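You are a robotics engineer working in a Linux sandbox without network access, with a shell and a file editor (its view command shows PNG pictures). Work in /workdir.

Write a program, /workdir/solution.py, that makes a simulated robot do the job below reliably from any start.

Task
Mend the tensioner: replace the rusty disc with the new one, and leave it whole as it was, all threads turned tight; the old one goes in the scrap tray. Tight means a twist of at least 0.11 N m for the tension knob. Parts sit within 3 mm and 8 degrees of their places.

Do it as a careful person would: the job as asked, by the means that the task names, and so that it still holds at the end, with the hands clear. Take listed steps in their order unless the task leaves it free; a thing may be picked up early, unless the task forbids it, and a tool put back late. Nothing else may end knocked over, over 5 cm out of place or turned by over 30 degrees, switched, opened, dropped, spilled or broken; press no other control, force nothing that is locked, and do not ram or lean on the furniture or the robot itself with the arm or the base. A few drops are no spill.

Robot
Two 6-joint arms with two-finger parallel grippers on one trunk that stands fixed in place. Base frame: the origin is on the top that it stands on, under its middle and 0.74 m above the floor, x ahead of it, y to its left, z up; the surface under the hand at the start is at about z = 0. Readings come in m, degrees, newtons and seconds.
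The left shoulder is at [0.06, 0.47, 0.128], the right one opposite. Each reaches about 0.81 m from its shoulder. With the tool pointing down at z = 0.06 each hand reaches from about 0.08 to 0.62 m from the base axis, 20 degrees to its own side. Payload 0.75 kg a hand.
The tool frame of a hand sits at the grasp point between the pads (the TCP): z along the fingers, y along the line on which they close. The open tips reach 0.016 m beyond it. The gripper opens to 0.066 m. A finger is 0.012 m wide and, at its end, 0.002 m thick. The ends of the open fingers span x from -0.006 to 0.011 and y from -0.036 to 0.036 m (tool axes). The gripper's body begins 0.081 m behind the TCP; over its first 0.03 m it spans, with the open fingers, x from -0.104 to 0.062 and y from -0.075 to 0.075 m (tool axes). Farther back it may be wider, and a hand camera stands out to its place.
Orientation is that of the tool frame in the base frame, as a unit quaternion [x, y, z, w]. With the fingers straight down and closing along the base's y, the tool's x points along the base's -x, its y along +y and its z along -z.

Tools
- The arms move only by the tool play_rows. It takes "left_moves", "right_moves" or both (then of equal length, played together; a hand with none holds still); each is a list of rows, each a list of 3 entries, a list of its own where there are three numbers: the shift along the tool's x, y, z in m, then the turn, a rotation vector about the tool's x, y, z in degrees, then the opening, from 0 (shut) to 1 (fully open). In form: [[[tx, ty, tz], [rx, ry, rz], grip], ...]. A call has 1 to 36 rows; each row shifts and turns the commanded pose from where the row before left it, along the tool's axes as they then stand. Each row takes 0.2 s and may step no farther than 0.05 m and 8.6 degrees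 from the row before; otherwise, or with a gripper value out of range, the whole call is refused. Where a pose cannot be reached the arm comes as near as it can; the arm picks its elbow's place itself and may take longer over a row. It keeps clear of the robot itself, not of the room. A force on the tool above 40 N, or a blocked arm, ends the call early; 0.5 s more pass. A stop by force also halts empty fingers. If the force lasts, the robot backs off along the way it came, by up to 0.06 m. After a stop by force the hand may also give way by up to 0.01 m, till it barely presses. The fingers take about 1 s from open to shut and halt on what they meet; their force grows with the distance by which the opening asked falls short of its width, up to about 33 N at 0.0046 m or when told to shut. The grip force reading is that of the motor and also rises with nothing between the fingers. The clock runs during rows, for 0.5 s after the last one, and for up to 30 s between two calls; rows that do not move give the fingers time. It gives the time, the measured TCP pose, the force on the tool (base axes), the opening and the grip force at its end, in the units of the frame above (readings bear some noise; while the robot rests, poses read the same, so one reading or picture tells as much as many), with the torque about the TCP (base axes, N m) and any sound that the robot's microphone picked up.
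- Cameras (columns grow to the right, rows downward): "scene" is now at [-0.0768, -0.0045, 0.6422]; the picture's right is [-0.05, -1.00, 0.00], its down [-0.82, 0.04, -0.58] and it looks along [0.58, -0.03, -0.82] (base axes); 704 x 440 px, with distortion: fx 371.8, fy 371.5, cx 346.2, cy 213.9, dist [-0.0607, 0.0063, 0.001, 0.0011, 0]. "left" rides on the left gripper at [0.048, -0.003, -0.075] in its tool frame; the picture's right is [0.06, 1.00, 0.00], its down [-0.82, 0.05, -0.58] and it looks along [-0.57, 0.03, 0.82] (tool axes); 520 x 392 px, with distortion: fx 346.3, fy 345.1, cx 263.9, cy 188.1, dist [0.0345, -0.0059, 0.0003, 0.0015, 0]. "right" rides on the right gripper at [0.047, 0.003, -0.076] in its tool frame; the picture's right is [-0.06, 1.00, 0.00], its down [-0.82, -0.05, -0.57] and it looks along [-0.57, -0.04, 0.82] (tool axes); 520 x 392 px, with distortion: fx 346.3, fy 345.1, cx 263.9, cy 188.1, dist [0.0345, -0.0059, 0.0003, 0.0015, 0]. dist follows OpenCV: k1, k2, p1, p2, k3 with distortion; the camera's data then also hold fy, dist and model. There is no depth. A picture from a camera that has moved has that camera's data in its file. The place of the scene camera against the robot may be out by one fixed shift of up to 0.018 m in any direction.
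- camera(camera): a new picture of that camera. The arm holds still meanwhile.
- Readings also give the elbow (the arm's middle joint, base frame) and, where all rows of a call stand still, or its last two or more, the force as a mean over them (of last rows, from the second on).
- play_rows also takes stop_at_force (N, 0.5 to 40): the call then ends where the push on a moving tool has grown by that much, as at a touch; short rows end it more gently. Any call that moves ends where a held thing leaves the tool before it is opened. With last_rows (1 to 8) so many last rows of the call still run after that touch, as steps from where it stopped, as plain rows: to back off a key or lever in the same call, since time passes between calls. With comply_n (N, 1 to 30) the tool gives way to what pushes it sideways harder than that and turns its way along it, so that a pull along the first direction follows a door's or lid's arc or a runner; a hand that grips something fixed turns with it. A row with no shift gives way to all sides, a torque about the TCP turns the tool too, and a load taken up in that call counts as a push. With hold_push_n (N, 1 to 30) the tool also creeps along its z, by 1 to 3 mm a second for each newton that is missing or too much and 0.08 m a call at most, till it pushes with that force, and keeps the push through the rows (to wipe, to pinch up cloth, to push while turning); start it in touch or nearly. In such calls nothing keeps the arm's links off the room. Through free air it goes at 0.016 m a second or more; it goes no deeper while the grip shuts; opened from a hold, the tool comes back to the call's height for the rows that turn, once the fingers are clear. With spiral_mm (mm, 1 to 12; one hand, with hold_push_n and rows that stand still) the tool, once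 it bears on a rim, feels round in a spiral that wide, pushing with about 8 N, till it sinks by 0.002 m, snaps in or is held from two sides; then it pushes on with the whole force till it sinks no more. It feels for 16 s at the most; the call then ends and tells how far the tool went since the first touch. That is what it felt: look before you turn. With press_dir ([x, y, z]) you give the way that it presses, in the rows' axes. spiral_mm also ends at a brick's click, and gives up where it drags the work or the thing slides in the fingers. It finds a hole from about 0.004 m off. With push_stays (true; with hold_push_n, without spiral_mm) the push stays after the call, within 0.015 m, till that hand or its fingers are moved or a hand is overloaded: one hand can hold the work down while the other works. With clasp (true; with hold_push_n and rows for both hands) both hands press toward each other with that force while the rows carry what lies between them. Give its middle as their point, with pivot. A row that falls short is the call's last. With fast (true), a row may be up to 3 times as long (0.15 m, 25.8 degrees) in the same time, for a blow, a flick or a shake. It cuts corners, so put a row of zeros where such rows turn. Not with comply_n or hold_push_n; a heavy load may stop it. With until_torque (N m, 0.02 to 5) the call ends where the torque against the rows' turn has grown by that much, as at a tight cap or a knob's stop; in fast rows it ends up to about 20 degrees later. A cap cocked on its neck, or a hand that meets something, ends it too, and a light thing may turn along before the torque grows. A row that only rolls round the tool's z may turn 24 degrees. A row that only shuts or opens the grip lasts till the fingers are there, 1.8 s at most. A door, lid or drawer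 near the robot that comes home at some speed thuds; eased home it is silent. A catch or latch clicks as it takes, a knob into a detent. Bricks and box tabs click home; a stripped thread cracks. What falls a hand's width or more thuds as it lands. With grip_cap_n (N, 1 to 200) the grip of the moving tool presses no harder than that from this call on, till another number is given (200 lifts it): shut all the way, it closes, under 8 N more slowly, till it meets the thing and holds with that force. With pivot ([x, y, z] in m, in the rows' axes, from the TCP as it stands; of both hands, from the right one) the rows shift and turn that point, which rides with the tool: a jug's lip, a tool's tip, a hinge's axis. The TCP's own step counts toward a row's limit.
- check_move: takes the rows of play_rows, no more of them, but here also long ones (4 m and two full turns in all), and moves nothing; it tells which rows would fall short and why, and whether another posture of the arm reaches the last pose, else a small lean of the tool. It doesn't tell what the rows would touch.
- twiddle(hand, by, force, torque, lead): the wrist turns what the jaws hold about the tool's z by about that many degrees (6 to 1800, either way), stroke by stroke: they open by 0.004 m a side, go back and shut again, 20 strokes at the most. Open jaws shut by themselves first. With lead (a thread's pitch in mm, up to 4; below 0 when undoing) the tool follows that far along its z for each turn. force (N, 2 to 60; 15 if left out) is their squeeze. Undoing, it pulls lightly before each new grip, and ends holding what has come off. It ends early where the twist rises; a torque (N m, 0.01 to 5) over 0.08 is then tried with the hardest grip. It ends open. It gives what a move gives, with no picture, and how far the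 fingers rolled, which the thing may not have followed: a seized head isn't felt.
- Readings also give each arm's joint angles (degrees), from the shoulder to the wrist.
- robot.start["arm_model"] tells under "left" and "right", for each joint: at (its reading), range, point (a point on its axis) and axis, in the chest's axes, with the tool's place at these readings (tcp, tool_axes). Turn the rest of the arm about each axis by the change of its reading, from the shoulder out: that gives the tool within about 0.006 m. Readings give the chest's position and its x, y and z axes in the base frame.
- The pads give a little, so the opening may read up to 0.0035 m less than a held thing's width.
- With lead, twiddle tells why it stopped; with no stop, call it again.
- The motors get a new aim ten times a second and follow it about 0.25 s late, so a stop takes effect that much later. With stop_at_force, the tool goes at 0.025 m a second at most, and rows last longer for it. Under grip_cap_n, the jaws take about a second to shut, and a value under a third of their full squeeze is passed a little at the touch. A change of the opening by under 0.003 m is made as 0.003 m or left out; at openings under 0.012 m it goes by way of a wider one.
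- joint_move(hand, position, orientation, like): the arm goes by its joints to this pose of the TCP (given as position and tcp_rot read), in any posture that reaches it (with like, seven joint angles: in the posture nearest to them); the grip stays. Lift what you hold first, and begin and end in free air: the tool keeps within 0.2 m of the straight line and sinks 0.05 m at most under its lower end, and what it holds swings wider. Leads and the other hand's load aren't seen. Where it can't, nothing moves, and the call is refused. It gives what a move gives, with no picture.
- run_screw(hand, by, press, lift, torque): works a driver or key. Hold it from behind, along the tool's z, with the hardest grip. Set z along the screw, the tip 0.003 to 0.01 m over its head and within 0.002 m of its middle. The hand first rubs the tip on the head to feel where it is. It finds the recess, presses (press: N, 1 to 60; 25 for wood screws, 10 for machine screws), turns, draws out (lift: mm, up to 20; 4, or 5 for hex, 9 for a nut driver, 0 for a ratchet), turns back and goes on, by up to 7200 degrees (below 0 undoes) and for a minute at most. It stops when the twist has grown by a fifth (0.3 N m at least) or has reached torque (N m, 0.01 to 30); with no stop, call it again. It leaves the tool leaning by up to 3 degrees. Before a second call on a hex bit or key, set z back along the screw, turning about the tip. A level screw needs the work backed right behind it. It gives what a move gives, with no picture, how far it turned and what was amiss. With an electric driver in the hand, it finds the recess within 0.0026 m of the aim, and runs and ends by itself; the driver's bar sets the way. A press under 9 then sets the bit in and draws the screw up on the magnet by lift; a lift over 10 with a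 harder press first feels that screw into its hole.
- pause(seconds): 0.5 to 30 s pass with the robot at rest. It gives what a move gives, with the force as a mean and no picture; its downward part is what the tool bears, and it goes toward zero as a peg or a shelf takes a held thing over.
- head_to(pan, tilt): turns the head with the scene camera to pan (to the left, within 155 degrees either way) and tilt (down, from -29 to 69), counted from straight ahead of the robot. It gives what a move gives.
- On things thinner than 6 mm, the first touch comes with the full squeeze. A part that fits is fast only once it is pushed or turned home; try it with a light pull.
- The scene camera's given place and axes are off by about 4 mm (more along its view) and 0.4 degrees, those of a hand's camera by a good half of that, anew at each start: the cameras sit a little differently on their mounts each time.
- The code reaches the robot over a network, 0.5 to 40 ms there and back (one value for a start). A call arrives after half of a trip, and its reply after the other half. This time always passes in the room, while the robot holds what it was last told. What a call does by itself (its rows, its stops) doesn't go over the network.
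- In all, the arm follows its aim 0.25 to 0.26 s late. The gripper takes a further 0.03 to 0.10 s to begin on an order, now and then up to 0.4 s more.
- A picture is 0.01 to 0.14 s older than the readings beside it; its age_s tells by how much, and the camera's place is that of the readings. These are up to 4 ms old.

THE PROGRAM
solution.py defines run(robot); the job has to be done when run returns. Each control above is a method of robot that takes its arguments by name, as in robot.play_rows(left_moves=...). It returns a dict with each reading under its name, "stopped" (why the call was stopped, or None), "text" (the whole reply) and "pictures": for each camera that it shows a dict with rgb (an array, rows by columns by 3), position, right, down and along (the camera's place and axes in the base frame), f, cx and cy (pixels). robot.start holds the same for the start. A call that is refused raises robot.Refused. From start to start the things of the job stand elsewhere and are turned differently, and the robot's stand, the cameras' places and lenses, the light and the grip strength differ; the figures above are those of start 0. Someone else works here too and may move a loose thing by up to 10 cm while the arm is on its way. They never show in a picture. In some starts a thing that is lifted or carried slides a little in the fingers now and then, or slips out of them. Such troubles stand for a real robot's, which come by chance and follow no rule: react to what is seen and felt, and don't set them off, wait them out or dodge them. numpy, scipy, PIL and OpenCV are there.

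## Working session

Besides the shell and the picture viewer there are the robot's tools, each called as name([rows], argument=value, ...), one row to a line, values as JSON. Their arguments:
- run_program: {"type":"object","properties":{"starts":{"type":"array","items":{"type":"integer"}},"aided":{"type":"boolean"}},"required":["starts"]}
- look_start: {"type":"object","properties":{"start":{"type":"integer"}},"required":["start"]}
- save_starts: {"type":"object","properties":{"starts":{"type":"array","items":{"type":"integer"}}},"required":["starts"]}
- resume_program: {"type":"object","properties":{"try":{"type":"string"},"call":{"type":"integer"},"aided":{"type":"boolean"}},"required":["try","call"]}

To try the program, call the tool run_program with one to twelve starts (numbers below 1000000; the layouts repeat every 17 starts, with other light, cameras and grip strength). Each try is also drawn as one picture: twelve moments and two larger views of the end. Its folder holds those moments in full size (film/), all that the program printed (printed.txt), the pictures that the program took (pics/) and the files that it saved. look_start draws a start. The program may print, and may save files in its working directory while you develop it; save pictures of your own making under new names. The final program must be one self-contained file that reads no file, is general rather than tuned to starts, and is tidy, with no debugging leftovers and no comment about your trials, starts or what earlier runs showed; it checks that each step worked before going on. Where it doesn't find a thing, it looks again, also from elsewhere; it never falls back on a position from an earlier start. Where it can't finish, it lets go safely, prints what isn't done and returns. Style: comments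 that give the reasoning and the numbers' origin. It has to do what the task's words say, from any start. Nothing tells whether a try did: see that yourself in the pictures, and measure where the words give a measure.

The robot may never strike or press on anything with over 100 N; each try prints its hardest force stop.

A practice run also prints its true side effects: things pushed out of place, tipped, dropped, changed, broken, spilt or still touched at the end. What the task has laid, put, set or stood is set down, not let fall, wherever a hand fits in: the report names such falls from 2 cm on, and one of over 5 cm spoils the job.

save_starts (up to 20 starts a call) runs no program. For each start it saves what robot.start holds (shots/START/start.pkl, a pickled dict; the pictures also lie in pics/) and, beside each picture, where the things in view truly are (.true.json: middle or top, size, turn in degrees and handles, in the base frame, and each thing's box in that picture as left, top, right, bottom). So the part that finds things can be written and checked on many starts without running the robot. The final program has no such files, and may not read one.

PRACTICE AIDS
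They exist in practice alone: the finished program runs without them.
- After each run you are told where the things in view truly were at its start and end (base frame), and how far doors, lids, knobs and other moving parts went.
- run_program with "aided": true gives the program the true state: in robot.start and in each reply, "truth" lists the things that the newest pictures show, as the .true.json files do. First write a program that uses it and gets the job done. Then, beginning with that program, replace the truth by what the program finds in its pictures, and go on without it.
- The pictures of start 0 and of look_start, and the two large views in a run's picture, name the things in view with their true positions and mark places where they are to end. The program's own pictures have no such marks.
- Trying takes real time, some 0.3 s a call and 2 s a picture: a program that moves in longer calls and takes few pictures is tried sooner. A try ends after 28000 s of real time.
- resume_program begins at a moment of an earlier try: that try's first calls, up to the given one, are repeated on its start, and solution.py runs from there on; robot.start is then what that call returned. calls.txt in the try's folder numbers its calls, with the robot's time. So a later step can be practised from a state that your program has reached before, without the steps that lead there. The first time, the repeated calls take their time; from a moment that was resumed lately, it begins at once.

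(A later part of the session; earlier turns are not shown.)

```bash
cd /workdir && ls && wc -l src/*.py && cat src/a_head.py src/b_see.py
```

```text
build.sh
dev
lst.py
mont.py
old
pics
runs
shots
solution.py
src
start0
   97 src/a_head.py
  290 src/b_see.py
   85 src/b_table.py
  180 src/c_arm.py
  108 src/c_hand.py
  587 src/d_job.py
   10 src/z_run.py
 1357 total
"""Mend the yarn tensioner: swap its rusty disc for the new one."""
import itertools

import cv2
import numpy as np
from scipy.spatial.transform import Rotation

MM = 0.001
DEG = np.pi / 180
UP = np.array([0.0, 0.0, 1.0])
inv = np.linalg.inv

# ---------------------------------------------------------------------------
# Sizes of the kit, measured in calibrated pictures. A part's frame has its
# origin in the middle of its underside; the deck's y runs along the posts.
# ---------------------------------------------------------------------------
MAT_TOP = 9 * MM
DECK_HALF = np.array([40, 125, 15]) * MM
DECK_EDGE = 4 * MM                                # radius of its rounded edges
POST_Y = np.array([90, 30, -30, -90]) * MM
KNOB_COLOURS = ("orange", "purple", "teal", "brown")   # in the order of POST_Y
POST_TOP = 84 * MM                                # heights over the deck's foot
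DISC_SEAT, CUP_SEAT, KNOB_SEAT = 46 * MM, 48 * MM, 73 * MM
KNOB_FREE = 79 * MM                               # the knob at the end of its thread
PITCH = 1 * MM
STAND_TOP = 19 * MM                               # where the spare disc lies
TRAY_FLOOR, TRAY_RIM = 13 * MM, 29 * MM

# Round parts as rings of (radius, height).
KNOB = np.array([(12.45, 0), (13.25, 12.8), (10.5, 16.7)]) * MM
DISC = np.array([(10.25, 0), (15, 3.2)]) * MM
# The cup's wall mirrors the mat, so it is known by its rim and the spring in it.
CUP = np.array([(9.7, 11), (6.8, 24.2)]) * MM

# The fingertips: how far beyond the TCP, and their middle along the tool's x.
TIP, PAD = 15.35 * MM, 3.3 * MM

# Colours after white balance: ranges of hue (degrees), saturation and value.
COLOURS = {
    "mat": ((115, 170), (0.17, 1), (0.07, 9)),
    "white": ((0, 360), (0, 0.2), (0.27, 9)),
    "orange": ((15, 40), (0.55, 1), (0.2, 9)),
    "purple": ((250, 300), (0.25, 1), (0.15, 9)),
    "teal": ((168, 205), (0.3, 1), (0.13, 9)),
    "brown": ((8, 40), (0.35, 1), (0.13, 9)),
    "rust": ((5, 32), (0.45, 1), (0.1, 9)),
    "red": ((345, 372), (0.45, 1), (0.12, 9)),
}


def unit(v):
    return v / np.linalg.norm(v, axis=-1, keepdims=True)


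def turn(x=0.0, y=0.0, z=0.0):
    """Rotation matrix of a rotation vector in radians."""
    return Rotation.from_rotvec([x, y, z]).as_matrix()


def rotvec(matrix):
    return Rotation.from_matrix(matrix[:3, :3]).as_rotvec()


def pose(at=(0, 0, 0), axes=np.eye(3)):
    frame = np.eye(4)
    frame[:3, :3], frame[:3, 3] = axes, at
    return frame


def apply(frame, points):
    return np.asarray(points) @ frame[:3, :3].T + frame[:3, 3]


def raised(frame, height):
    return pose(frame[:3, 3] + height * UP, frame[:3, :3])


def heading(frame):
    """Turn of a frame about the vertical, read from its y axis."""
    return np.arctan2(-frame[0, 1], frame[1, 1])


def tilt(frame):
    return np.arccos(np.clip(frame[2, 2], -1, 1))


def between(start, end, part):
    """The pose a part of the way from one pose to another."""
    spin = rotvec(inv(start) @ end)
    return pose(start[:3, 3] + part * (end - start)[:3, 3], start[:3, :3] @ turn(*(part * spin)))


def apart(a, b):
    """Level distance between points."""
    return np.linalg.norm((a - b)[..., :2], axis=-1)


# ---------------------------------------------------------------------------
# Seeing: outlines of known shapes are fitted to colour edges.
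# ---------------------------------------------------------------------------
def is_colour(rgb, names):
    """Which RGB values have one of the named colours; 'not x' negates."""
    flat = np.ascontiguousarray(rgb.reshape(-1, 1, 3) / 255, np.float32)
    hue, sat, val = np.moveaxis(cv2.cvtColor(flat, cv2.COLOR_RGB2HSV).reshape(rgb.shape), -1, 0)
    hit = np.zeros(hue.shape, bool)
    for name in names.replace("not ", "").split():
        if name == "black":
            hit |= (val < 0.27) & (sat * val < 0.05)
            continue
        (h0, h1), (s0, s1), (v0, v1) = COLOURS[name]
        hit |= ((hue - h0) % 360 <= h1 - h0) & (sat >= s0) & (sat <= s1) & (val >= v0) & (val <= v1)
    return ~hit if names.startswith("not ") else hit


def white_balance(rgb):
    """Channel gains that make the bright, nearly grey pixels grey."""
    rgb = rgb.reshape(-1, 3).astype(np.float32)
    top = rgb.max(1)
    grey = rgb[(top >= np.percentile(top, 75)) & (top < 250) & (top - rgb.min(1) < 0.3 * top)]
    white = np.median(grey, 0) if len(grey) > 200 else np.ones(3, np.float32)
    return white.mean() / white


class Picture:
    """A picture with its lens and the camera's pose (right, down, along)."""

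    def __init__(self, data, frame, gains):
        self.rgb = data["rgb"].astype(np.float32) * gains
        self.frame = frame
        self.lens = np.array([[data["f"], 0, data["cx"]], [0, data["fy"], data["cy"]], [0, 0, 1]])
        self.dist = np.array(data["dist"], float)
        self.hidden = np.zeros(self.rgb.shape[:2], np.uint8)

    @property
    def eye(self):
        return self.frame[:3, 3]

    def project(self, points):
        local = apply(inv(self.frame), points)
        # Clipped, because the lens polynomial folds back far outside the view.
        x, y = np.moveaxis(np.clip(local[..., :2] / np.maximum(local[..., 2:], 1e-3), -1.6, 1.6), -1, 0)
        k1, k2, p1, p2, k3 = self.dist
        r2 = x * x + y * y
        scale = 1 + r2 * (k1 + r2 * (k2 + r2 * k3))
        bent = np.stack([x * scale + 2 * p1 * x * y + p2 * (r2 + 2 * x * x),
                         y * scale + 2 * p2 * x * y + p1 * (r2 + 2 * y * y)], -1)
        return bent * np.diag(self.lens)[:2] + self.lens[:2, 2]

    def on_plane(self, pixel, height):
        flat = cv2.undistortPoints(np.array([[pixel]], float), self.lens, self.dist).ravel()
        ray = self.frame[:3, :3] @ np.append(flat, 1)
        return self.eye + ray * (height - self.eye[2]) / ray[2]

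    def sample(self, pixels, image=None):
        pixels = pixels.astype(np.float32)
        return cv2.remap(self.rgb if image is None else image, pixels[..., 0], pixels[..., 1], cv2.INTER_LINEAR)

    def shows(self, pixels):
        """Which pixels lie inside the picture and are not behind the hand."""
        rows, cols = self.hidden.shape
        u, v = np.moveaxis(np.rint(pixels).astype(int), -1, 0)
        inside = (u > 2) & (u < cols - 3) & (v > 2) & (v < rows - 3)
        return inside & (self.hidden[np.clip(v, 0, rows - 1), np.clip(u, 0, cols - 1)] == 0)

    def share(self, points, colour):
        """The share of the points in view that show a colour; nan if hardly any are in view."""
        pixels = self.project(points)
        seen = self.shows(pixels)
        return is_colour(self.sample(pixels[None])[0], colour)[seen].mean() if seen.sum() > 3 else np.nan

    def cover(self, points, image=None, margin=2):
        """Paint the convex outline of some points into a mask (default: hidden)."""
        image = self.hidden if image is None else image
        hull = cv2.convexHull(np.rint(self.project(points)).astype(np.int32))
        cv2.fillConvexPoly(image, hull, 1)
        cv2.polylines(image, [hull], True, 1, 2 * margin + 1)
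        return image

    def blobs(self, colour, height, radius):
        """Middles, on a level plane, of the patches about as big as a ball of that radius."""
        mask = (is_colour(self.rgb, colour) & (self.hidden == 0)).astype(np.uint8)
        mask = cv2.morphologyEx(mask, cv2.MORPH_OPEN, np.ones((3, 3), np.uint8))
        _, _, stats, middles = cv2.connectedComponentsWithStats(mask)
        found = []
        for area, pixel in zip(stats[1:, cv2.CC_STAT_AREA], middles[1:]):
            point = self.on_plane(pixel, height)
            depth = (point - self.eye) @ self.frame[:3, 2]
            share = area / (np.pi * (radius * self.lens[0, 0] / depth) ** 2)
            if depth > 0 and 0.3 < share < 2.5:
                found.append((abs(np.log(share)), point))
        return [point for _, point in sorted(found, key=lambda item: item[0])[:4]]

    def edges(self, pixels, normals, inside, outside, reach):
        """Offsets along the normals to the edge between two colours, and which were found."""
        steps = np.arange(-reach - 4, reach + 4.01, 0.5)
        line = pixels[:, None] + normals[:, None] * steps[:, None]
        sideways = (normals[:, ::-1] * [1, -1])[:, None]
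        profile = sum(self.sample(line + k * sideways) for k in (-1, 0, 1)) / 3
        mid = np.arange(8, len(steps) - 8)
        before, after = (sum(profile[:, mid + side * k] for k in (3, 4, 5)) / 3 for side in (-1, 1))
        score = np.linalg.norm(profile[:, mid + 1] - profile[:, mid - 1], axis=-1)
        score *= is_colour(before, inside) * is_colour(after, outside) * self.shows(line[:, mid])
        score *= np.exp(-0.5 * (steps[mid] / reach) ** 2)
        best, row = score.argmax(1), np.arange(len(pixels))
        jump = (after - before)[row, best]
        found = (score[row, best] > 3) & (np.linalg.norm(jump, axis=1) > 12)
        # The middle of the colour's slope gives the edge to a fraction of a pixel.
        around = np.arange(-3, 4)
        near = mid[best][:, None] + around
        slope = profile[row[:, None], near + 1] - profile[row[:, None], near - 1]
        weight = np.maximum((slope * jump[:, None]).sum(-1), 0) ** 2
        return steps[mid[best]] + 0.5 * (weight * around).sum(1) / (weight.sum(1) + 1e-6), found


def ring_points(rings, count=16):
    angle = np.linspace(0, 2 * np.pi, count, endpoint=False)
    return np.array([(r * np.cos(a), r * np.sin(a), z) for r, z in rings for a in angle])


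def round_outline(rings, eye, count=48):
    """Silhouette points and normals of a convex round body, seen from eye."""
    radii, heights = rings.T
    sight = unit(heights.mean() * UP - eye)
    across = unit(np.cross(sight, [0.3, 1, 0]))
    angle = np.linspace(0, 2 * np.pi, count, endpoint=False)[:, None]
    normals = np.cos(angle) * across + np.sin(angle) * np.cross(sight, across)
    for _ in range(4):
        flat = np.linalg.norm(normals[:, :2], axis=1, keepdims=True) + 1e-9
        ring = (normals[:, 2:] * heights + flat * radii).argmax(1)
        points = np.c_[normals[:, :2] / flat * radii[ring, None], heights[ring]]
        ray = unit(points - eye)
        normals = unit(normals - ray * (normals * ray).sum(1, keepdims=True))
    return points, normals


def box_outline(eye):
    """Silhouette of the deck's rounded box, without its foot, which lies in shadow."""
    core, middle = DECK_HALF - DECK_EDGE, DECK_HALF[2] * UP
    points, normals = [], []
    for axis, count in enumerate((24, 72, 6)):
        others = [(axis + 1) % 3, (axis + 2) % 3]
        for signs in itertools.product((-1, 1), repeat=2):
            spine = np.zeros((count, 3))
            spine[:, axis] = np.linspace(-1, 1, count + 2)[1:-1]
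            spine[:, others] = signs
            spine = spine * core + middle
            sight = spine[0] - eye
            sight[axis] = 0
            sine = DECK_EDGE / np.linalg.norm(sight)
            normal = np.cross(unit(sight), np.eye(3)[axis])
            normal = normal * np.sign(normal[others] @ signs) * np.sqrt(1 - sine ** 2) - unit(sight) * sine
            if (normal[others] * signs > 0).all():
                edge = spine + DECK_EDGE * normal
                edge = edge[edge[:, 2] > 7 * MM]
                points.append(edge)
                normals.append(np.tile(normal, (len(edge), 1)))
    return np.concatenate(points), np.concatenate(normals)


def knob_seats(post=None, height=None):
    """Colour and place of each knob; that of one post is at another height, or off."""
    heights = [height if k == post else KNOB_SEAT for k in range(len(POST_Y))]
    return [(colour, np.array([0, y, z])) for colour, y, z in zip(KNOB_COLOURS, POST_Y, heights) if z]


def deck_shape(knobs):
    """The deck as a shape: a function from the eye to (points, normals, inside, outside)."""
    def shape(eye):
        yield *box_outline(eye), "white", "mat red"
        for colour, seat in knobs:
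            points, normals = round_outline(KNOB, eye - seat)
            yield points + seat, normals, colour, "mat white"
    return shape


def round_shape(rings, inside, outside):
    return lambda eye: [(*round_outline(rings, eye), inside, outside)]


def deck_hull():
    box = np.array(list(itertools.product((-1, 1), (-1, 1), (0, 2)))) * DECK_HALF
    stack = ring_points([(16 * MM, 2 * DECK_HALF[2]), (16 * MM, KNOB_SEAT + KNOB[-1, 1])])
    return [box] + [stack + [0, y, 0] for y in POST_Y]


def fit(picture, shape, guess, slack, reach):
    """Move a shape from its guessed pose onto the picture's edges.

    slack says how far the guess may be out: x, y, z (m) and three turns (rad),
    in the shape's axes. reach is the first search distance in pixels. Returns
    the pose, the number of outline points that lie on an edge, and their share
    of those in view.
    """
    frame, moved = guess, np.zeros(6)
    stiffness = 1 / np.maximum(slack, 1e-7) ** 2
    reaches = [reach * 0.7 ** k for k in range(9) if reach * 0.7 ** k > 2] + [2, 2]
    for reach in reaches:
        rows, misses, in_view = [np.zeros((0, 6))], [np.zeros(0)], 0
        for points, normals, inside, outside in shape(apply(inv(frame), picture.eye)):
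            pixels = picture.project(apply(frame, points))
            seen = picture.shows(pixels)
            if not seen.any():
                continue
            points, normals, pixels = points[seen], normals[seen], pixels[seen]
            across = unit((normals @ frame[:3, :3].T @ picture.frame[:3, :3])[:, :2])
            scale = ((picture.project(apply(frame, points + 1e-5 * normals)) - pixels) * across).sum(1) / 1e-5
            miss, found = picture.edges(pixels, across, inside, outside, reach)
            rows.append((np.c_[normals, np.cross(points, normals)] * scale[:, None])[found])
            misses.append(miss[found])
            in_view += len(points)
        rows, misses = np.concatenate(rows), np.concatenate(misses)
        step = np.zeros(6)
        for _ in range(3):                        # reweighted, so that stray edges drop out
            weighted = rows.T / (1 + ((misses - rows @ step) / (reach / 3)) ** 2)
            step = np.linalg.solve(weighted @ rows + np.diag(stiffness), weighted @ misses - stiffness * moved)
        moved += step
        frame = frame @ pose(step[:3], turn(*step[3:]))
    good = int((np.abs(misses - rows @ step) < 1).sum())
    return frame, good, good / max(in_view, 1)


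def search_deck(picture, without=None):
    """The deck's pose from any two of its knobs, or None."""
    height = MAT_TOP + KNOB_SEAT + 10 * MM
    seen = [(post, point) for post, colour in enumerate(KNOB_COLOURS) if post != without
            for point in picture.blobs(colour, height, KNOB[1, 0])]
    guesses = []
    for (i, a), (j, b) in itertools.combinations(seen, 2):
        if i != j and abs(np.linalg.norm(a - b) / (POST_Y[i] - POST_Y[j]) - 1) < 0.2:
            along = unit(a - b)
            middle = (a + b - along * (POST_Y[i] + POST_Y[j])) / 2
            agree = {k for k, c in seen if np.linalg.norm(c - middle - along * POST_Y[k]) < 15 * MM}
            guess = pose([*middle[:2], MAT_TOP], turn(z=np.arctan2(-along[0], along[1])))
            guesses.append((len(agree), j - i, guess))
    # It may lie tilted by some degrees, with an end on something else.
    slack = np.r_[[8 * MM] * 3, [5 * DEG] * 3]
    reach = 10 * MM * picture.lens[0, 0] / (picture.eye[2] - height)
    fits = [fit(picture, deck_shape(knob_seats(without)), guess, slack, reach)
            for _, _, guess in sorted(guesses, key=lambda item: item[:2], reverse=True)[:4]]
    fits = [found for found in fits if found[1] > 70 and found[2] > 0.3]
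    return max(fits, key=lambda found: found[1])[0] if fits else None


def finger_lines(width):
    """Straight edges of the fingers that the hand camera sees, in the tool frame.

    Each is (start, direction, length, outward side); fitted to hand pictures
    at several openings.
    """
    for side in (-1, 1):
        y = side * (width / 2 - 0.1 * MM)
        front, back = np.array([8.28 * MM, y, TIP]), np.array([-1.65 * MM, y, TIP])
        yield front, np.array([-1.0, 0, 0]), 10 * MM, [0, -side, 1]
        yield front + [0, side * 1.85 * MM, 0], np.array([0.2, side * 0.4416, -1]), 30 * MM, [1, 0, 1]
        yield back, np.array([-0.362, side * 0.102, -1]), 45 * MM, [0, -side, 0]


def finger_shape(width):
    def shape(eye):
        for start, direction, length, outward in finger_lines(width):
            points = start + direction * length * np.linspace(0.12, 0.88, 16)[:, None]
            normal = unit(np.cross(direction, start - eye))
            yield points, np.tile(normal * np.sign(normal @ outward), (16, 1)), "black", "not black"
    return shape


def hide_fingers(picture, tool, width):
    lines = list(finger_lines(width))
    for side, (_, upper, lower) in zip((-1, 1), (lines[:3], lines[3:])):
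        corners = [upper[0], lower[0], upper[0] + upper[1] * 45 * MM, lower[0] + lower[1] * 85 * MM]
        picture.cover(apply(tool, corners), margin=3)
        # Behind the tips the fingers widen and fill the picture's lower corners.
        base = [upper[0] + upper[1] * 30 * MM, lower[0] + lower[1] * 85 * MM]
        picture.cover(apply(tool, base + [corner + [0, side * 0.08, 0] for corner in base]), margin=3)


def rust_shares(picture, deck):
    """For each post, how much of its upper disc's face is rusty, on the side toward the camera."""
    shares = []
    for y in POST_Y:
        face = apply(deck, ring_points([(12 * MM, 2.5 * MM), (13.5 * MM, 3.2 * MM)], 32) + [0, y, DISC_SEAT])
        middle = face.mean(0)
        face = face[unit(face - middle)[:, :2] @ unit((picture.eye - middle)[:2]) > 0.3]
        shares.append(picture.share(face, "rust"))
    return np.nan_to_num(shares)
```

```bash
cd /workdir && cat src/b_table.py src/c_arm.py
```

```text
# ---------------------------------------------------------------------------
# Maps of the table, on a grid that spans what the arms can reach.
# ---------------------------------------------------------------------------
CELL = 2 * MM
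GRID = np.stack(np.meshgrid(np.arange(0.05, 0.56, CELL), np.arange(-0.5, 0.42, CELL), 0, indexing="ij"), -1)[:, :, 0]


def look_up(chart, points):
    index = np.rint((points[..., :2] - GRID[0, 0, :2]) / CELL).astype(int)
    return chart[tuple(np.moveaxis(np.clip(index, 0, np.array(chart.shape) - 1), -1, 0))]


def from_above(picture, colour, height):
    """Where a level plane shows a colour, and where it is in view at all."""
    pixels = picture.project(GRID + height * UP)
    seen = picture.shows(pixels)
    return is_colour(picture.sample(pixels), colour) & seen, seen


def depth_inside(mask):
    return cv2.distanceTransform(mask.astype(np.uint8), cv2.DIST_L2, 5) * CELL


def outline(mask):
    """The convex outline of the big patches, filled."""
    filled = np.zeros(mask.shape, np.uint8)
    patches, _ = cv2.findContours(mask.astype(np.uint8), cv2.RETR_EXTERNAL, cv2.CHAIN_APPROX_SIMPLE)
    if patches:
        biggest = max(map(cv2.contourArea, patches))
        big = [patch for patch in patches if cv2.contourArea(patch) >= 0.2 * biggest]
        cv2.fillConvexPoly(filled, cv2.convexHull(np.concatenate(big)), 1)
    return filled > 0


def hide_deck(picture, deck):
    for hull in deck_hull():
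        picture.cover(apply(deck, hull), margin=1)


def round_spots(picture, colour, radius, height, area):
    """Places in an area where a round patch of that colour and size stands alone, best first."""
    hit, seen = from_above(picture, colour, height)
    span = int(1.8 * radius / CELL)
    away = np.hypot(*np.mgrid[-span:span + 1, -span:span + 1]) * CELL / radius
    shares = []
    for kernel in (away < 0.85, (away > 1.3) & (away < 1.8)):
        kernel = np.float32(kernel / kernel.sum())
        in_view = cv2.filter2D(np.float32(seen), -1, kernel)
        shares.append(np.where(in_view > 0.35, cv2.filter2D(np.float32(hit), -1, kernel) / (in_view + 1e-6), np.nan))
    score = np.nan_to_num(shares[0] - shares[1]) * area
    spots = []
    while score.max() > 0.45 and len(spots) < 3:
        spots.append(GRID.reshape(-1, 3)[score.argmax()] + height * UP)
        dbg("      spot", spots[-1], score.max())  # DBG
        score[np.linalg.norm(GRID[..., :2] - spots[-1][:2], axis=-1) < 2 * radius] = 0
    return spots


def hand_points(width):
    """Points on the fingers, the camera and the underside of the gripper's body (tool frame)."""
    fingers = [(x, side * y, TIP - back)
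               for back in np.arange(0, 0.097, 0.008) for side in (-1, 1)
               for x in (8.3 * MM + 0.2 * back, 3.3 * MM, -1.7 * MM - 0.362 * back)
               for y in (width / 2, width / 2 + 2 * MM + 0.44 * back)]
    camera = itertools.product((0.03, 0.047, 0.065), (-0.018, 0, 0.018), (-0.066,))
    body = itertools.product(np.linspace(-0.104, 0.062, 12), np.linspace(-0.075, 0.075, 11), (-0.081,))
    return np.array([*fingers, *camera, *body])


def deck_distance(deck, points):
    """How far points are from the deck and the stacks on its posts."""
    local = apply(inv(deck), points)
    box = np.linalg.norm(np.maximum(np.abs(local - DECK_HALF[2] * UP) - DECK_HALF, 0), axis=-1)
    beside = np.hypot(local[..., 0], np.abs(local[..., 1:2] - POST_Y).min(-1)) - DISC[1, 0]
    above = local[..., 2] - KNOB_SEAT - KNOB[-1, 1]
    return np.minimum(box, np.hypot(np.maximum(beside, 0), np.maximum(above, 0)))


def grounded(deck):
    """A deck's pose with its lowest corner on the mat; level, unless it is clearly tilted."""
    if tilt(deck) < 1.8 * DEG:
        deck = pose(deck[:3, 3], turn(z=heading(deck)))
    return raised(deck, MAT_TOP - apply(deck, deck_hull()[0])[:, 2].min())


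# ---------------------------------------------------------------------------
# Moving: the joints are soft and have friction, so each trails its command by
# an angle that depends on the way it turns. That lag is learnt on the way and
# added to the commands.
# ---------------------------------------------------------------------------
FULL_OPENING = 66 * MM
DOWNWARD = np.diag([-1.0, 1.0, -1.0])    # tool axes in an upright thing's frame
DRIVEN = [0, 1, 3, 4, 5, 6]              # the six real joints among the seven listed
# Per joint, from commanded against read angles: half the width of its dead
# band, and how its middle shifts per metre that the hand is farther out than 0.3 m.
DEAD_BAND = np.array([0.18, 1.05, 0.38, 0.17, 0.22, 0.25]) * DEG
SAG = np.array([0, -3.5, 0.9, 0, 0, 0]) * DEG
BEARS = 4.5                              # N; a free hand reads up to about 3


class Hitch(Exception):
    """Something did not go as planned; the step may be tried again."""


class Arm:
    def __init__(self, robot, side):
        self.robot, self.side = robot, side
        model, chest = robot.start["arm_model"][side], np.array(robot.start["chest position"])
        self.zero = np.radians(model["at"])[DRIVEN]
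        self.points = np.array(model["point"])[DRIVEN] + chest
        self.axes = unit(np.array(model["axis"])[DRIVEN])
        self.home = pose(model["tcp"] + chest, Rotation.from_matrix(np.transpose(model["tool_axes"])).as_matrix())
        self.shoulder = self.points[1]
        # The true hand is turned about its TCP and shifted against the readings.
        self.skew, self.shift = np.eye(3), np.zeros(3)
        # Per joint: the middle and half width of its dead band, and their covariance.
        self.lag = np.c_[np.zeros(6), DEAD_BAND]
        self.doubt = np.tile(np.diag([0.25 * DEG, 0.07 * DEG]) ** 2, (6, 1, 1))
        self.note(robot.start)
        self.aim, self.opening = self.read, 1.0

    def note(self, reply):
        def value(name):
            return reply[f"{self.side}_{name}"]
        self.reply = reply
        self.read = pose(value("position"), Rotation.from_quat(value("tcp_rot")).as_matrix())
        self.joints = self.solve(self.read, np.radians(value("joint angles"))[DRIVEN])
        self.width = value("grip_width")
        self.force, self.torque = np.array(value("contact_force")), np.array(value("ft_torque"))

    @property
    def tool(self):
        """Where the hand truly is."""
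        return pose(self.read[:3, 3] + self.shift, self.skew @ self.read[:3, :3])

    def as_read(self, frame):
        return pose(frame[:3, 3] - self.shift, self.skew.T @ frame[:3, :3])

    def forward(self, joints):
        """The tool's pose and the Jacobian at some joint angles."""
        frame, lines = np.eye(4), []
        for point, axis, angle in zip(self.points, self.axes, joints - self.zero):
            lines.append((apply(frame, point), frame[:3, :3] @ axis))
            axes = cv2.Rodrigues(axis * angle)[0]
            frame = frame @ pose(point - axes @ point, axes)
        frame = frame @ self.home
        origins, axes = np.moveaxis(lines, 1, 0)
        return frame, np.c_[np.cross(axes, frame[:3, 3] - origins), axes].T

    def solve(self, frame, joints):
        for _ in range(25):
            now, jacobian = self.forward(joints)
            miss = np.r_[frame[:3, 3] - now[:3, 3], rotvec(frame[:3, :3] @ now[:3, :3].T)]
            if np.abs(miss).max() < 1e-5:
                break
            step = np.linalg.solve(jacobian.T @ jacobian + 1e-6 * np.eye(6), jacobian.T @ miss)
            joints = joints + np.clip(step, -0.3, 0.3)
        return joints

    def stretch(self, goal):
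        """From shoulder to wrist: 0.606 m with the arm straight, 0.57 with the elbow at 40 degrees."""
        return np.linalg.norm(apply(goal @ inv(self.home), self.points[4]) - self.shoulder)

    def reaches(self, goal):
        """Whether the arm gets to a pose without meeting the robot or a joint's end."""
        step = inv(self.aim) @ self.as_read(goal)
        row = [step[:3, 3].tolist(), (rotvec(step) / DEG).tolist(), self.opening]
        return "fall short" not in self.robot.check_move(**{f"{self.side}_moves": [row]})["text"]

    def command(self, joints, way=0):
        """The pose to command so that the joints come to these angles, turning this way."""
        out = apart(self.forward(joints)[0][:3, 3], self.shoulder) - 0.3
        return self.forward(joints + SAG * out + self.lag[:, 0] + way * self.lag[:, 1])[0]

    def play(self, rows, **options):
        """Play rows; False if one of the options stopped them."""
        for first in range(0, len(rows), 36):
            self.note(self.robot.play_rows(**{f"{self.side}_moves": rows[first:first + 36]}, **options))
            stopped, short = self.reply["stopped"], "out of reach" in self.reply["text"]
            if stopped or short or "hold_push_n" in options:
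                # A stop sets the command to the measured pose; otherwise it is only guessed.
                self.aim = self.read if stopped else self.command(self.joints)
                self.doubt[:, 0, 0] += ((0.15 if stopped else 0.6) * DEG) ** 2
            if short or (stopped and ("limit" in stopped or "block" in stopped)):
                raise Hitch(f"the {self.side} arm did not get through")
            if stopped:
                return False
        return True

    def rows_to(self, goal):
        """Rows that take the command to a pose."""
        shift, spin = apply(inv(self.aim), goal[:3, 3]), rotvec(inv(self.aim) @ goal)
        count = int(max(np.linalg.norm(shift) / 0.049, np.linalg.norm(spin) / (8.5 * DEG))) + 1
        self.aim = goal
        return [[(turn(*(-spin * k / count)) @ shift / count).tolist(), (spin / count / DEG).tolist(), self.opening]
                for k in range(count)]

    def move(self, *goals, pace=35 * MM, free=True, rest=True):
        """Go straight from goal to goal, by pace a row at most.

        free: nothing is touched, so what is missing at the end is lag to learn.
        rest: end in the middle of the dead band, where the joints do not creep.
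        """
        if max(map(self.stretch, goals)) > 0.59:
            raise Hitch(f"a place is too far for the {self.side} arm")
        rows, joints, here = [], self.joints, self.read
        for goal in map(self.as_read, goals):
            shift, spin = (goal - here)[:3, 3], rotvec(inv(here) @ goal)
            count = int(1.5 * max(np.linalg.norm(shift) / pace, np.linalg.norm(spin) / (7.5 * DEG))) + 2
            for part in np.linspace(0, 1, count + 1)[1:]:
                ahead = self.solve(between(here, goal, part * part * (3 - 2 * part)), joints)   # eased
                way = np.clip((ahead - joints) / (0.02 * DEG), -1, 1)
                joints = ahead
                rows += self.rows_to(self.command(joints, way))
            here = goal
        rows += self.still() + (self.rows_to(self.command(joints)) if rest else [])
        travel = np.linalg.norm((here - self.read)[:3, 3])
        self.doubt += np.diag([0.02 * DEG + travel * 0.8 * DEG, 0.005 * DEG + travel * 0.3 * DEG]) ** 2
        if self.play(rows) and free:
            for k in np.flatnonzero(np.abs(way) > 0.9):        # a Kalman step for each joint that ran
                seen = np.array([1, way[k]])
                gain = self.doubt[k] @ seen / (seen @ self.doubt[k] @ seen + (0.14 * DEG) ** 2)
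                self.lag[k] += gain * np.clip(joints[k] - self.joints[k], -1 * DEG, 1 * DEG)
                self.doubt[k] -= np.outer(gain, seen @ self.doubt[k])
        dbg("       move", self.side[0], len(rows), self.miss(goals[-1]) / MM, "F", self.force, "" if free else "*")  # DBG

    def miss(self, goal):
        return (goal - self.tool)[:3, 3]

    def settle(self, goal, within=1 * MM, tries=4):
        """Go to a pose in free air and correct until the readings agree."""
        for _ in range(tries):
            if np.linalg.norm(self.miss(goal)) < within:
                return
            self.move(goal, pace=15 * MM)
        if np.linalg.norm(self.miss(goal)) > 4 * MM:
            raise Hitch(f"the {self.side} hand does not come to its place")

    def press(self, goal):
        """Go slowly down to a pose; True if the hand then bears on something."""
        self.move(goal, pace=4 * MM, free=False, rest=False)
        return self.force[2] > BEARS

    def lean(self, offset=np.zeros(3)):
        """Rows that aim at an offset from where the arm is, inside the dead band.

        A blocked arm then pushes with about 0.7 N a millimetre; a free one only creeps.
        """
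        return self.rows_to(self.command(self.solve(pose(offset) @ self.read, self.joints)))

    def still(self, count=1):
        return [[[0, 0, 0], [0, 0, 0], self.opening]] * count

    def rolling(self, angle, pace=23.5 * DEG):
        """Rows that turn about the tool's own axis; positive is clockwise seen from above."""
        count = int(abs(angle) / pace) + 1
        self.aim = self.aim @ pose(axes=turn(z=angle))
        return [[[0, 0, 0], [0, 0, angle / count / DEG], self.opening]] * count

    def opening_to(self, width):
        """A row that lasts until the fingers are there."""
        self.opening = min(width / FULL_OPENING, 1.0)
        return self.still()
```

```bash
cd /workdir && cat src/c_hand.py
```

```text
# ---------------------------------------------------------------------------
# A hand with its camera, and the parts that it handles.
# ---------------------------------------------------------------------------
GRIP = 22                # N: firm, as the parts are hard
GAP = 9 * MM             # by so much the open jaws are wider than a part


def given_frame(data):
    axes = np.transpose([data["right"], data["down"], data["along"]])
    return pose(data["position"], Rotation.from_matrix(axes).as_matrix())


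def hand_at(frame, tips, ahead=0.0):
    """The tool pose over an upright frame, fingertips at a height, its axis at tool x = ahead."""
    return frame @ pose((ahead, 0, tips + TIP), DOWNWARD)


class Part:
    """A loose part: how it looks, where it sits on the post and how it is held."""

    def __init__(self, name, rings, colour, seat, tips, ahead=PAD):
        self.name, self.rings, self.colour, self.seat = name, rings, colour, seat
        self.tips = tips              # height of the fingertips over its underside
        self.ahead = ahead            # its axis along the tool's x
        self.radius, self.height = rings.max(0)
        self.on_post = True
        self.place = None             # its pose, or where it was last known, while it is off the post
        self.lost = False

    @property
    def shape(self):
        return round_shape(self.rings, self.colour, "mat" if self.colour == "not mat" else "not " + self.colour)

    def grasp(self, frame):
        return hand_at(frame, self.tips, self.ahead)

    def fills(self, width):
        """Whether jaws this wide hold it; the pads give by up to 3.5 mm."""
        return -3.6 * MM < width - 2 * self.radius < 1.5 * MM


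class Hand(Arm):
    def __init__(self, robot, side):
        self.held = self.in_hand = None
        super().__init__(robot, side)
        data = robot.start["pictures"][side]
        self.gains = white_balance(data["rgb"])
        # The camera sits some millimetres off its given place; the fingers in its picture tell where.
        given = inv(self.read) @ given_frame(data)
        slack = np.r_[[5 * MM] * 3, [0.2 * DEG] * 3]
        tool, _, _ = fit(Picture(data, given, self.gains), finger_shape(self.width), pose(), slack, 20)
        self.mount = inv(tool) @ given

    def look(self):
        data = self.robot.camera(camera=self.side)["pictures"][self.side]
        picture = Picture(data, self.tool @ self.mount, self.gains)
        hide_fingers(picture, self.tool, self.width)
        keep(self, data)  # DBG
        return picture

    def play(self, rows, **options):
        done, part = super().play(rows, **options), self.held
        if part and ("left the tool" in self.reply["text"] or not part.fills(self.width)):
            part.place, part.lost, self.held = pose(self.load[:3, 3]), True, None
            raise Hitch(f"the {part.name} slipped")
        return done

    @property
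    def load(self):
        """The held part's pose."""
        return self.tool @ self.in_hand

    def holding_at(self, frame):
        """The tool pose that brings the held part to a frame."""
        return frame @ pose(axes=DOWNWARD) @ pose(-self.in_hand[:3, 3])

    def grip(self, part, frame, force=GRIP):
        """Shut the jaws on a part that stands at a frame; False if it is not between them."""
        self.play(self.opening_to(0) * 2, grip_cap_n=force)
        dbg("  grip", part.name, self.reply["time"], self.miss(part.grasp(frame)) / MM, "w", self.width, "F", self.force)  # DBG
        if part.fills(self.width):
            ahead, _, depth = apply(inv(self.tool), frame[:3, 3])
            self.held, self.in_hand = part, pose((ahead, 0, depth), DOWNWARD)     # the jaws centre it
        return self.held is part

    def let_go(self):
        width = 2 * self.held.radius + GAP if self.held else max(self.width + 3 * MM, 34 * MM)
        self.held = None
        self.play(self.lean() + self.opening_to(width))

    def check_load(self, picture):
        """See where the held part sits between the jaws: it may have slid."""
        slack = np.r_[2 * MM, 0.3 * MM, 0.5 * MM, 0, 0, 0]
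        frame, good, share = fit(picture, self.held.shape, self.load, slack, 10)
        dbg("  in hand", self.in_hand[:3, 3] / MM, (inv(self.tool) @ frame)[:3, 3] / MM, good, round(share, 2))  # DBG
        if good >= 12 and share > 0.33:
            self.in_hand = inv(self.tool) @ frame

    def touch_down(self, goal):
        """Lower the hand until it bears, and ease off. Returns how far above the goal that was."""
        for beyond in (1.5 * MM, 4 * MM, 7 * MM):
            if self.press(raised(goal, -beyond)):
                break
        self.play(self.lean())
        dbg("  touch", self.miss(goal) / MM, "F", self.force)  # DBG
        return -self.miss(goal)[2]
```

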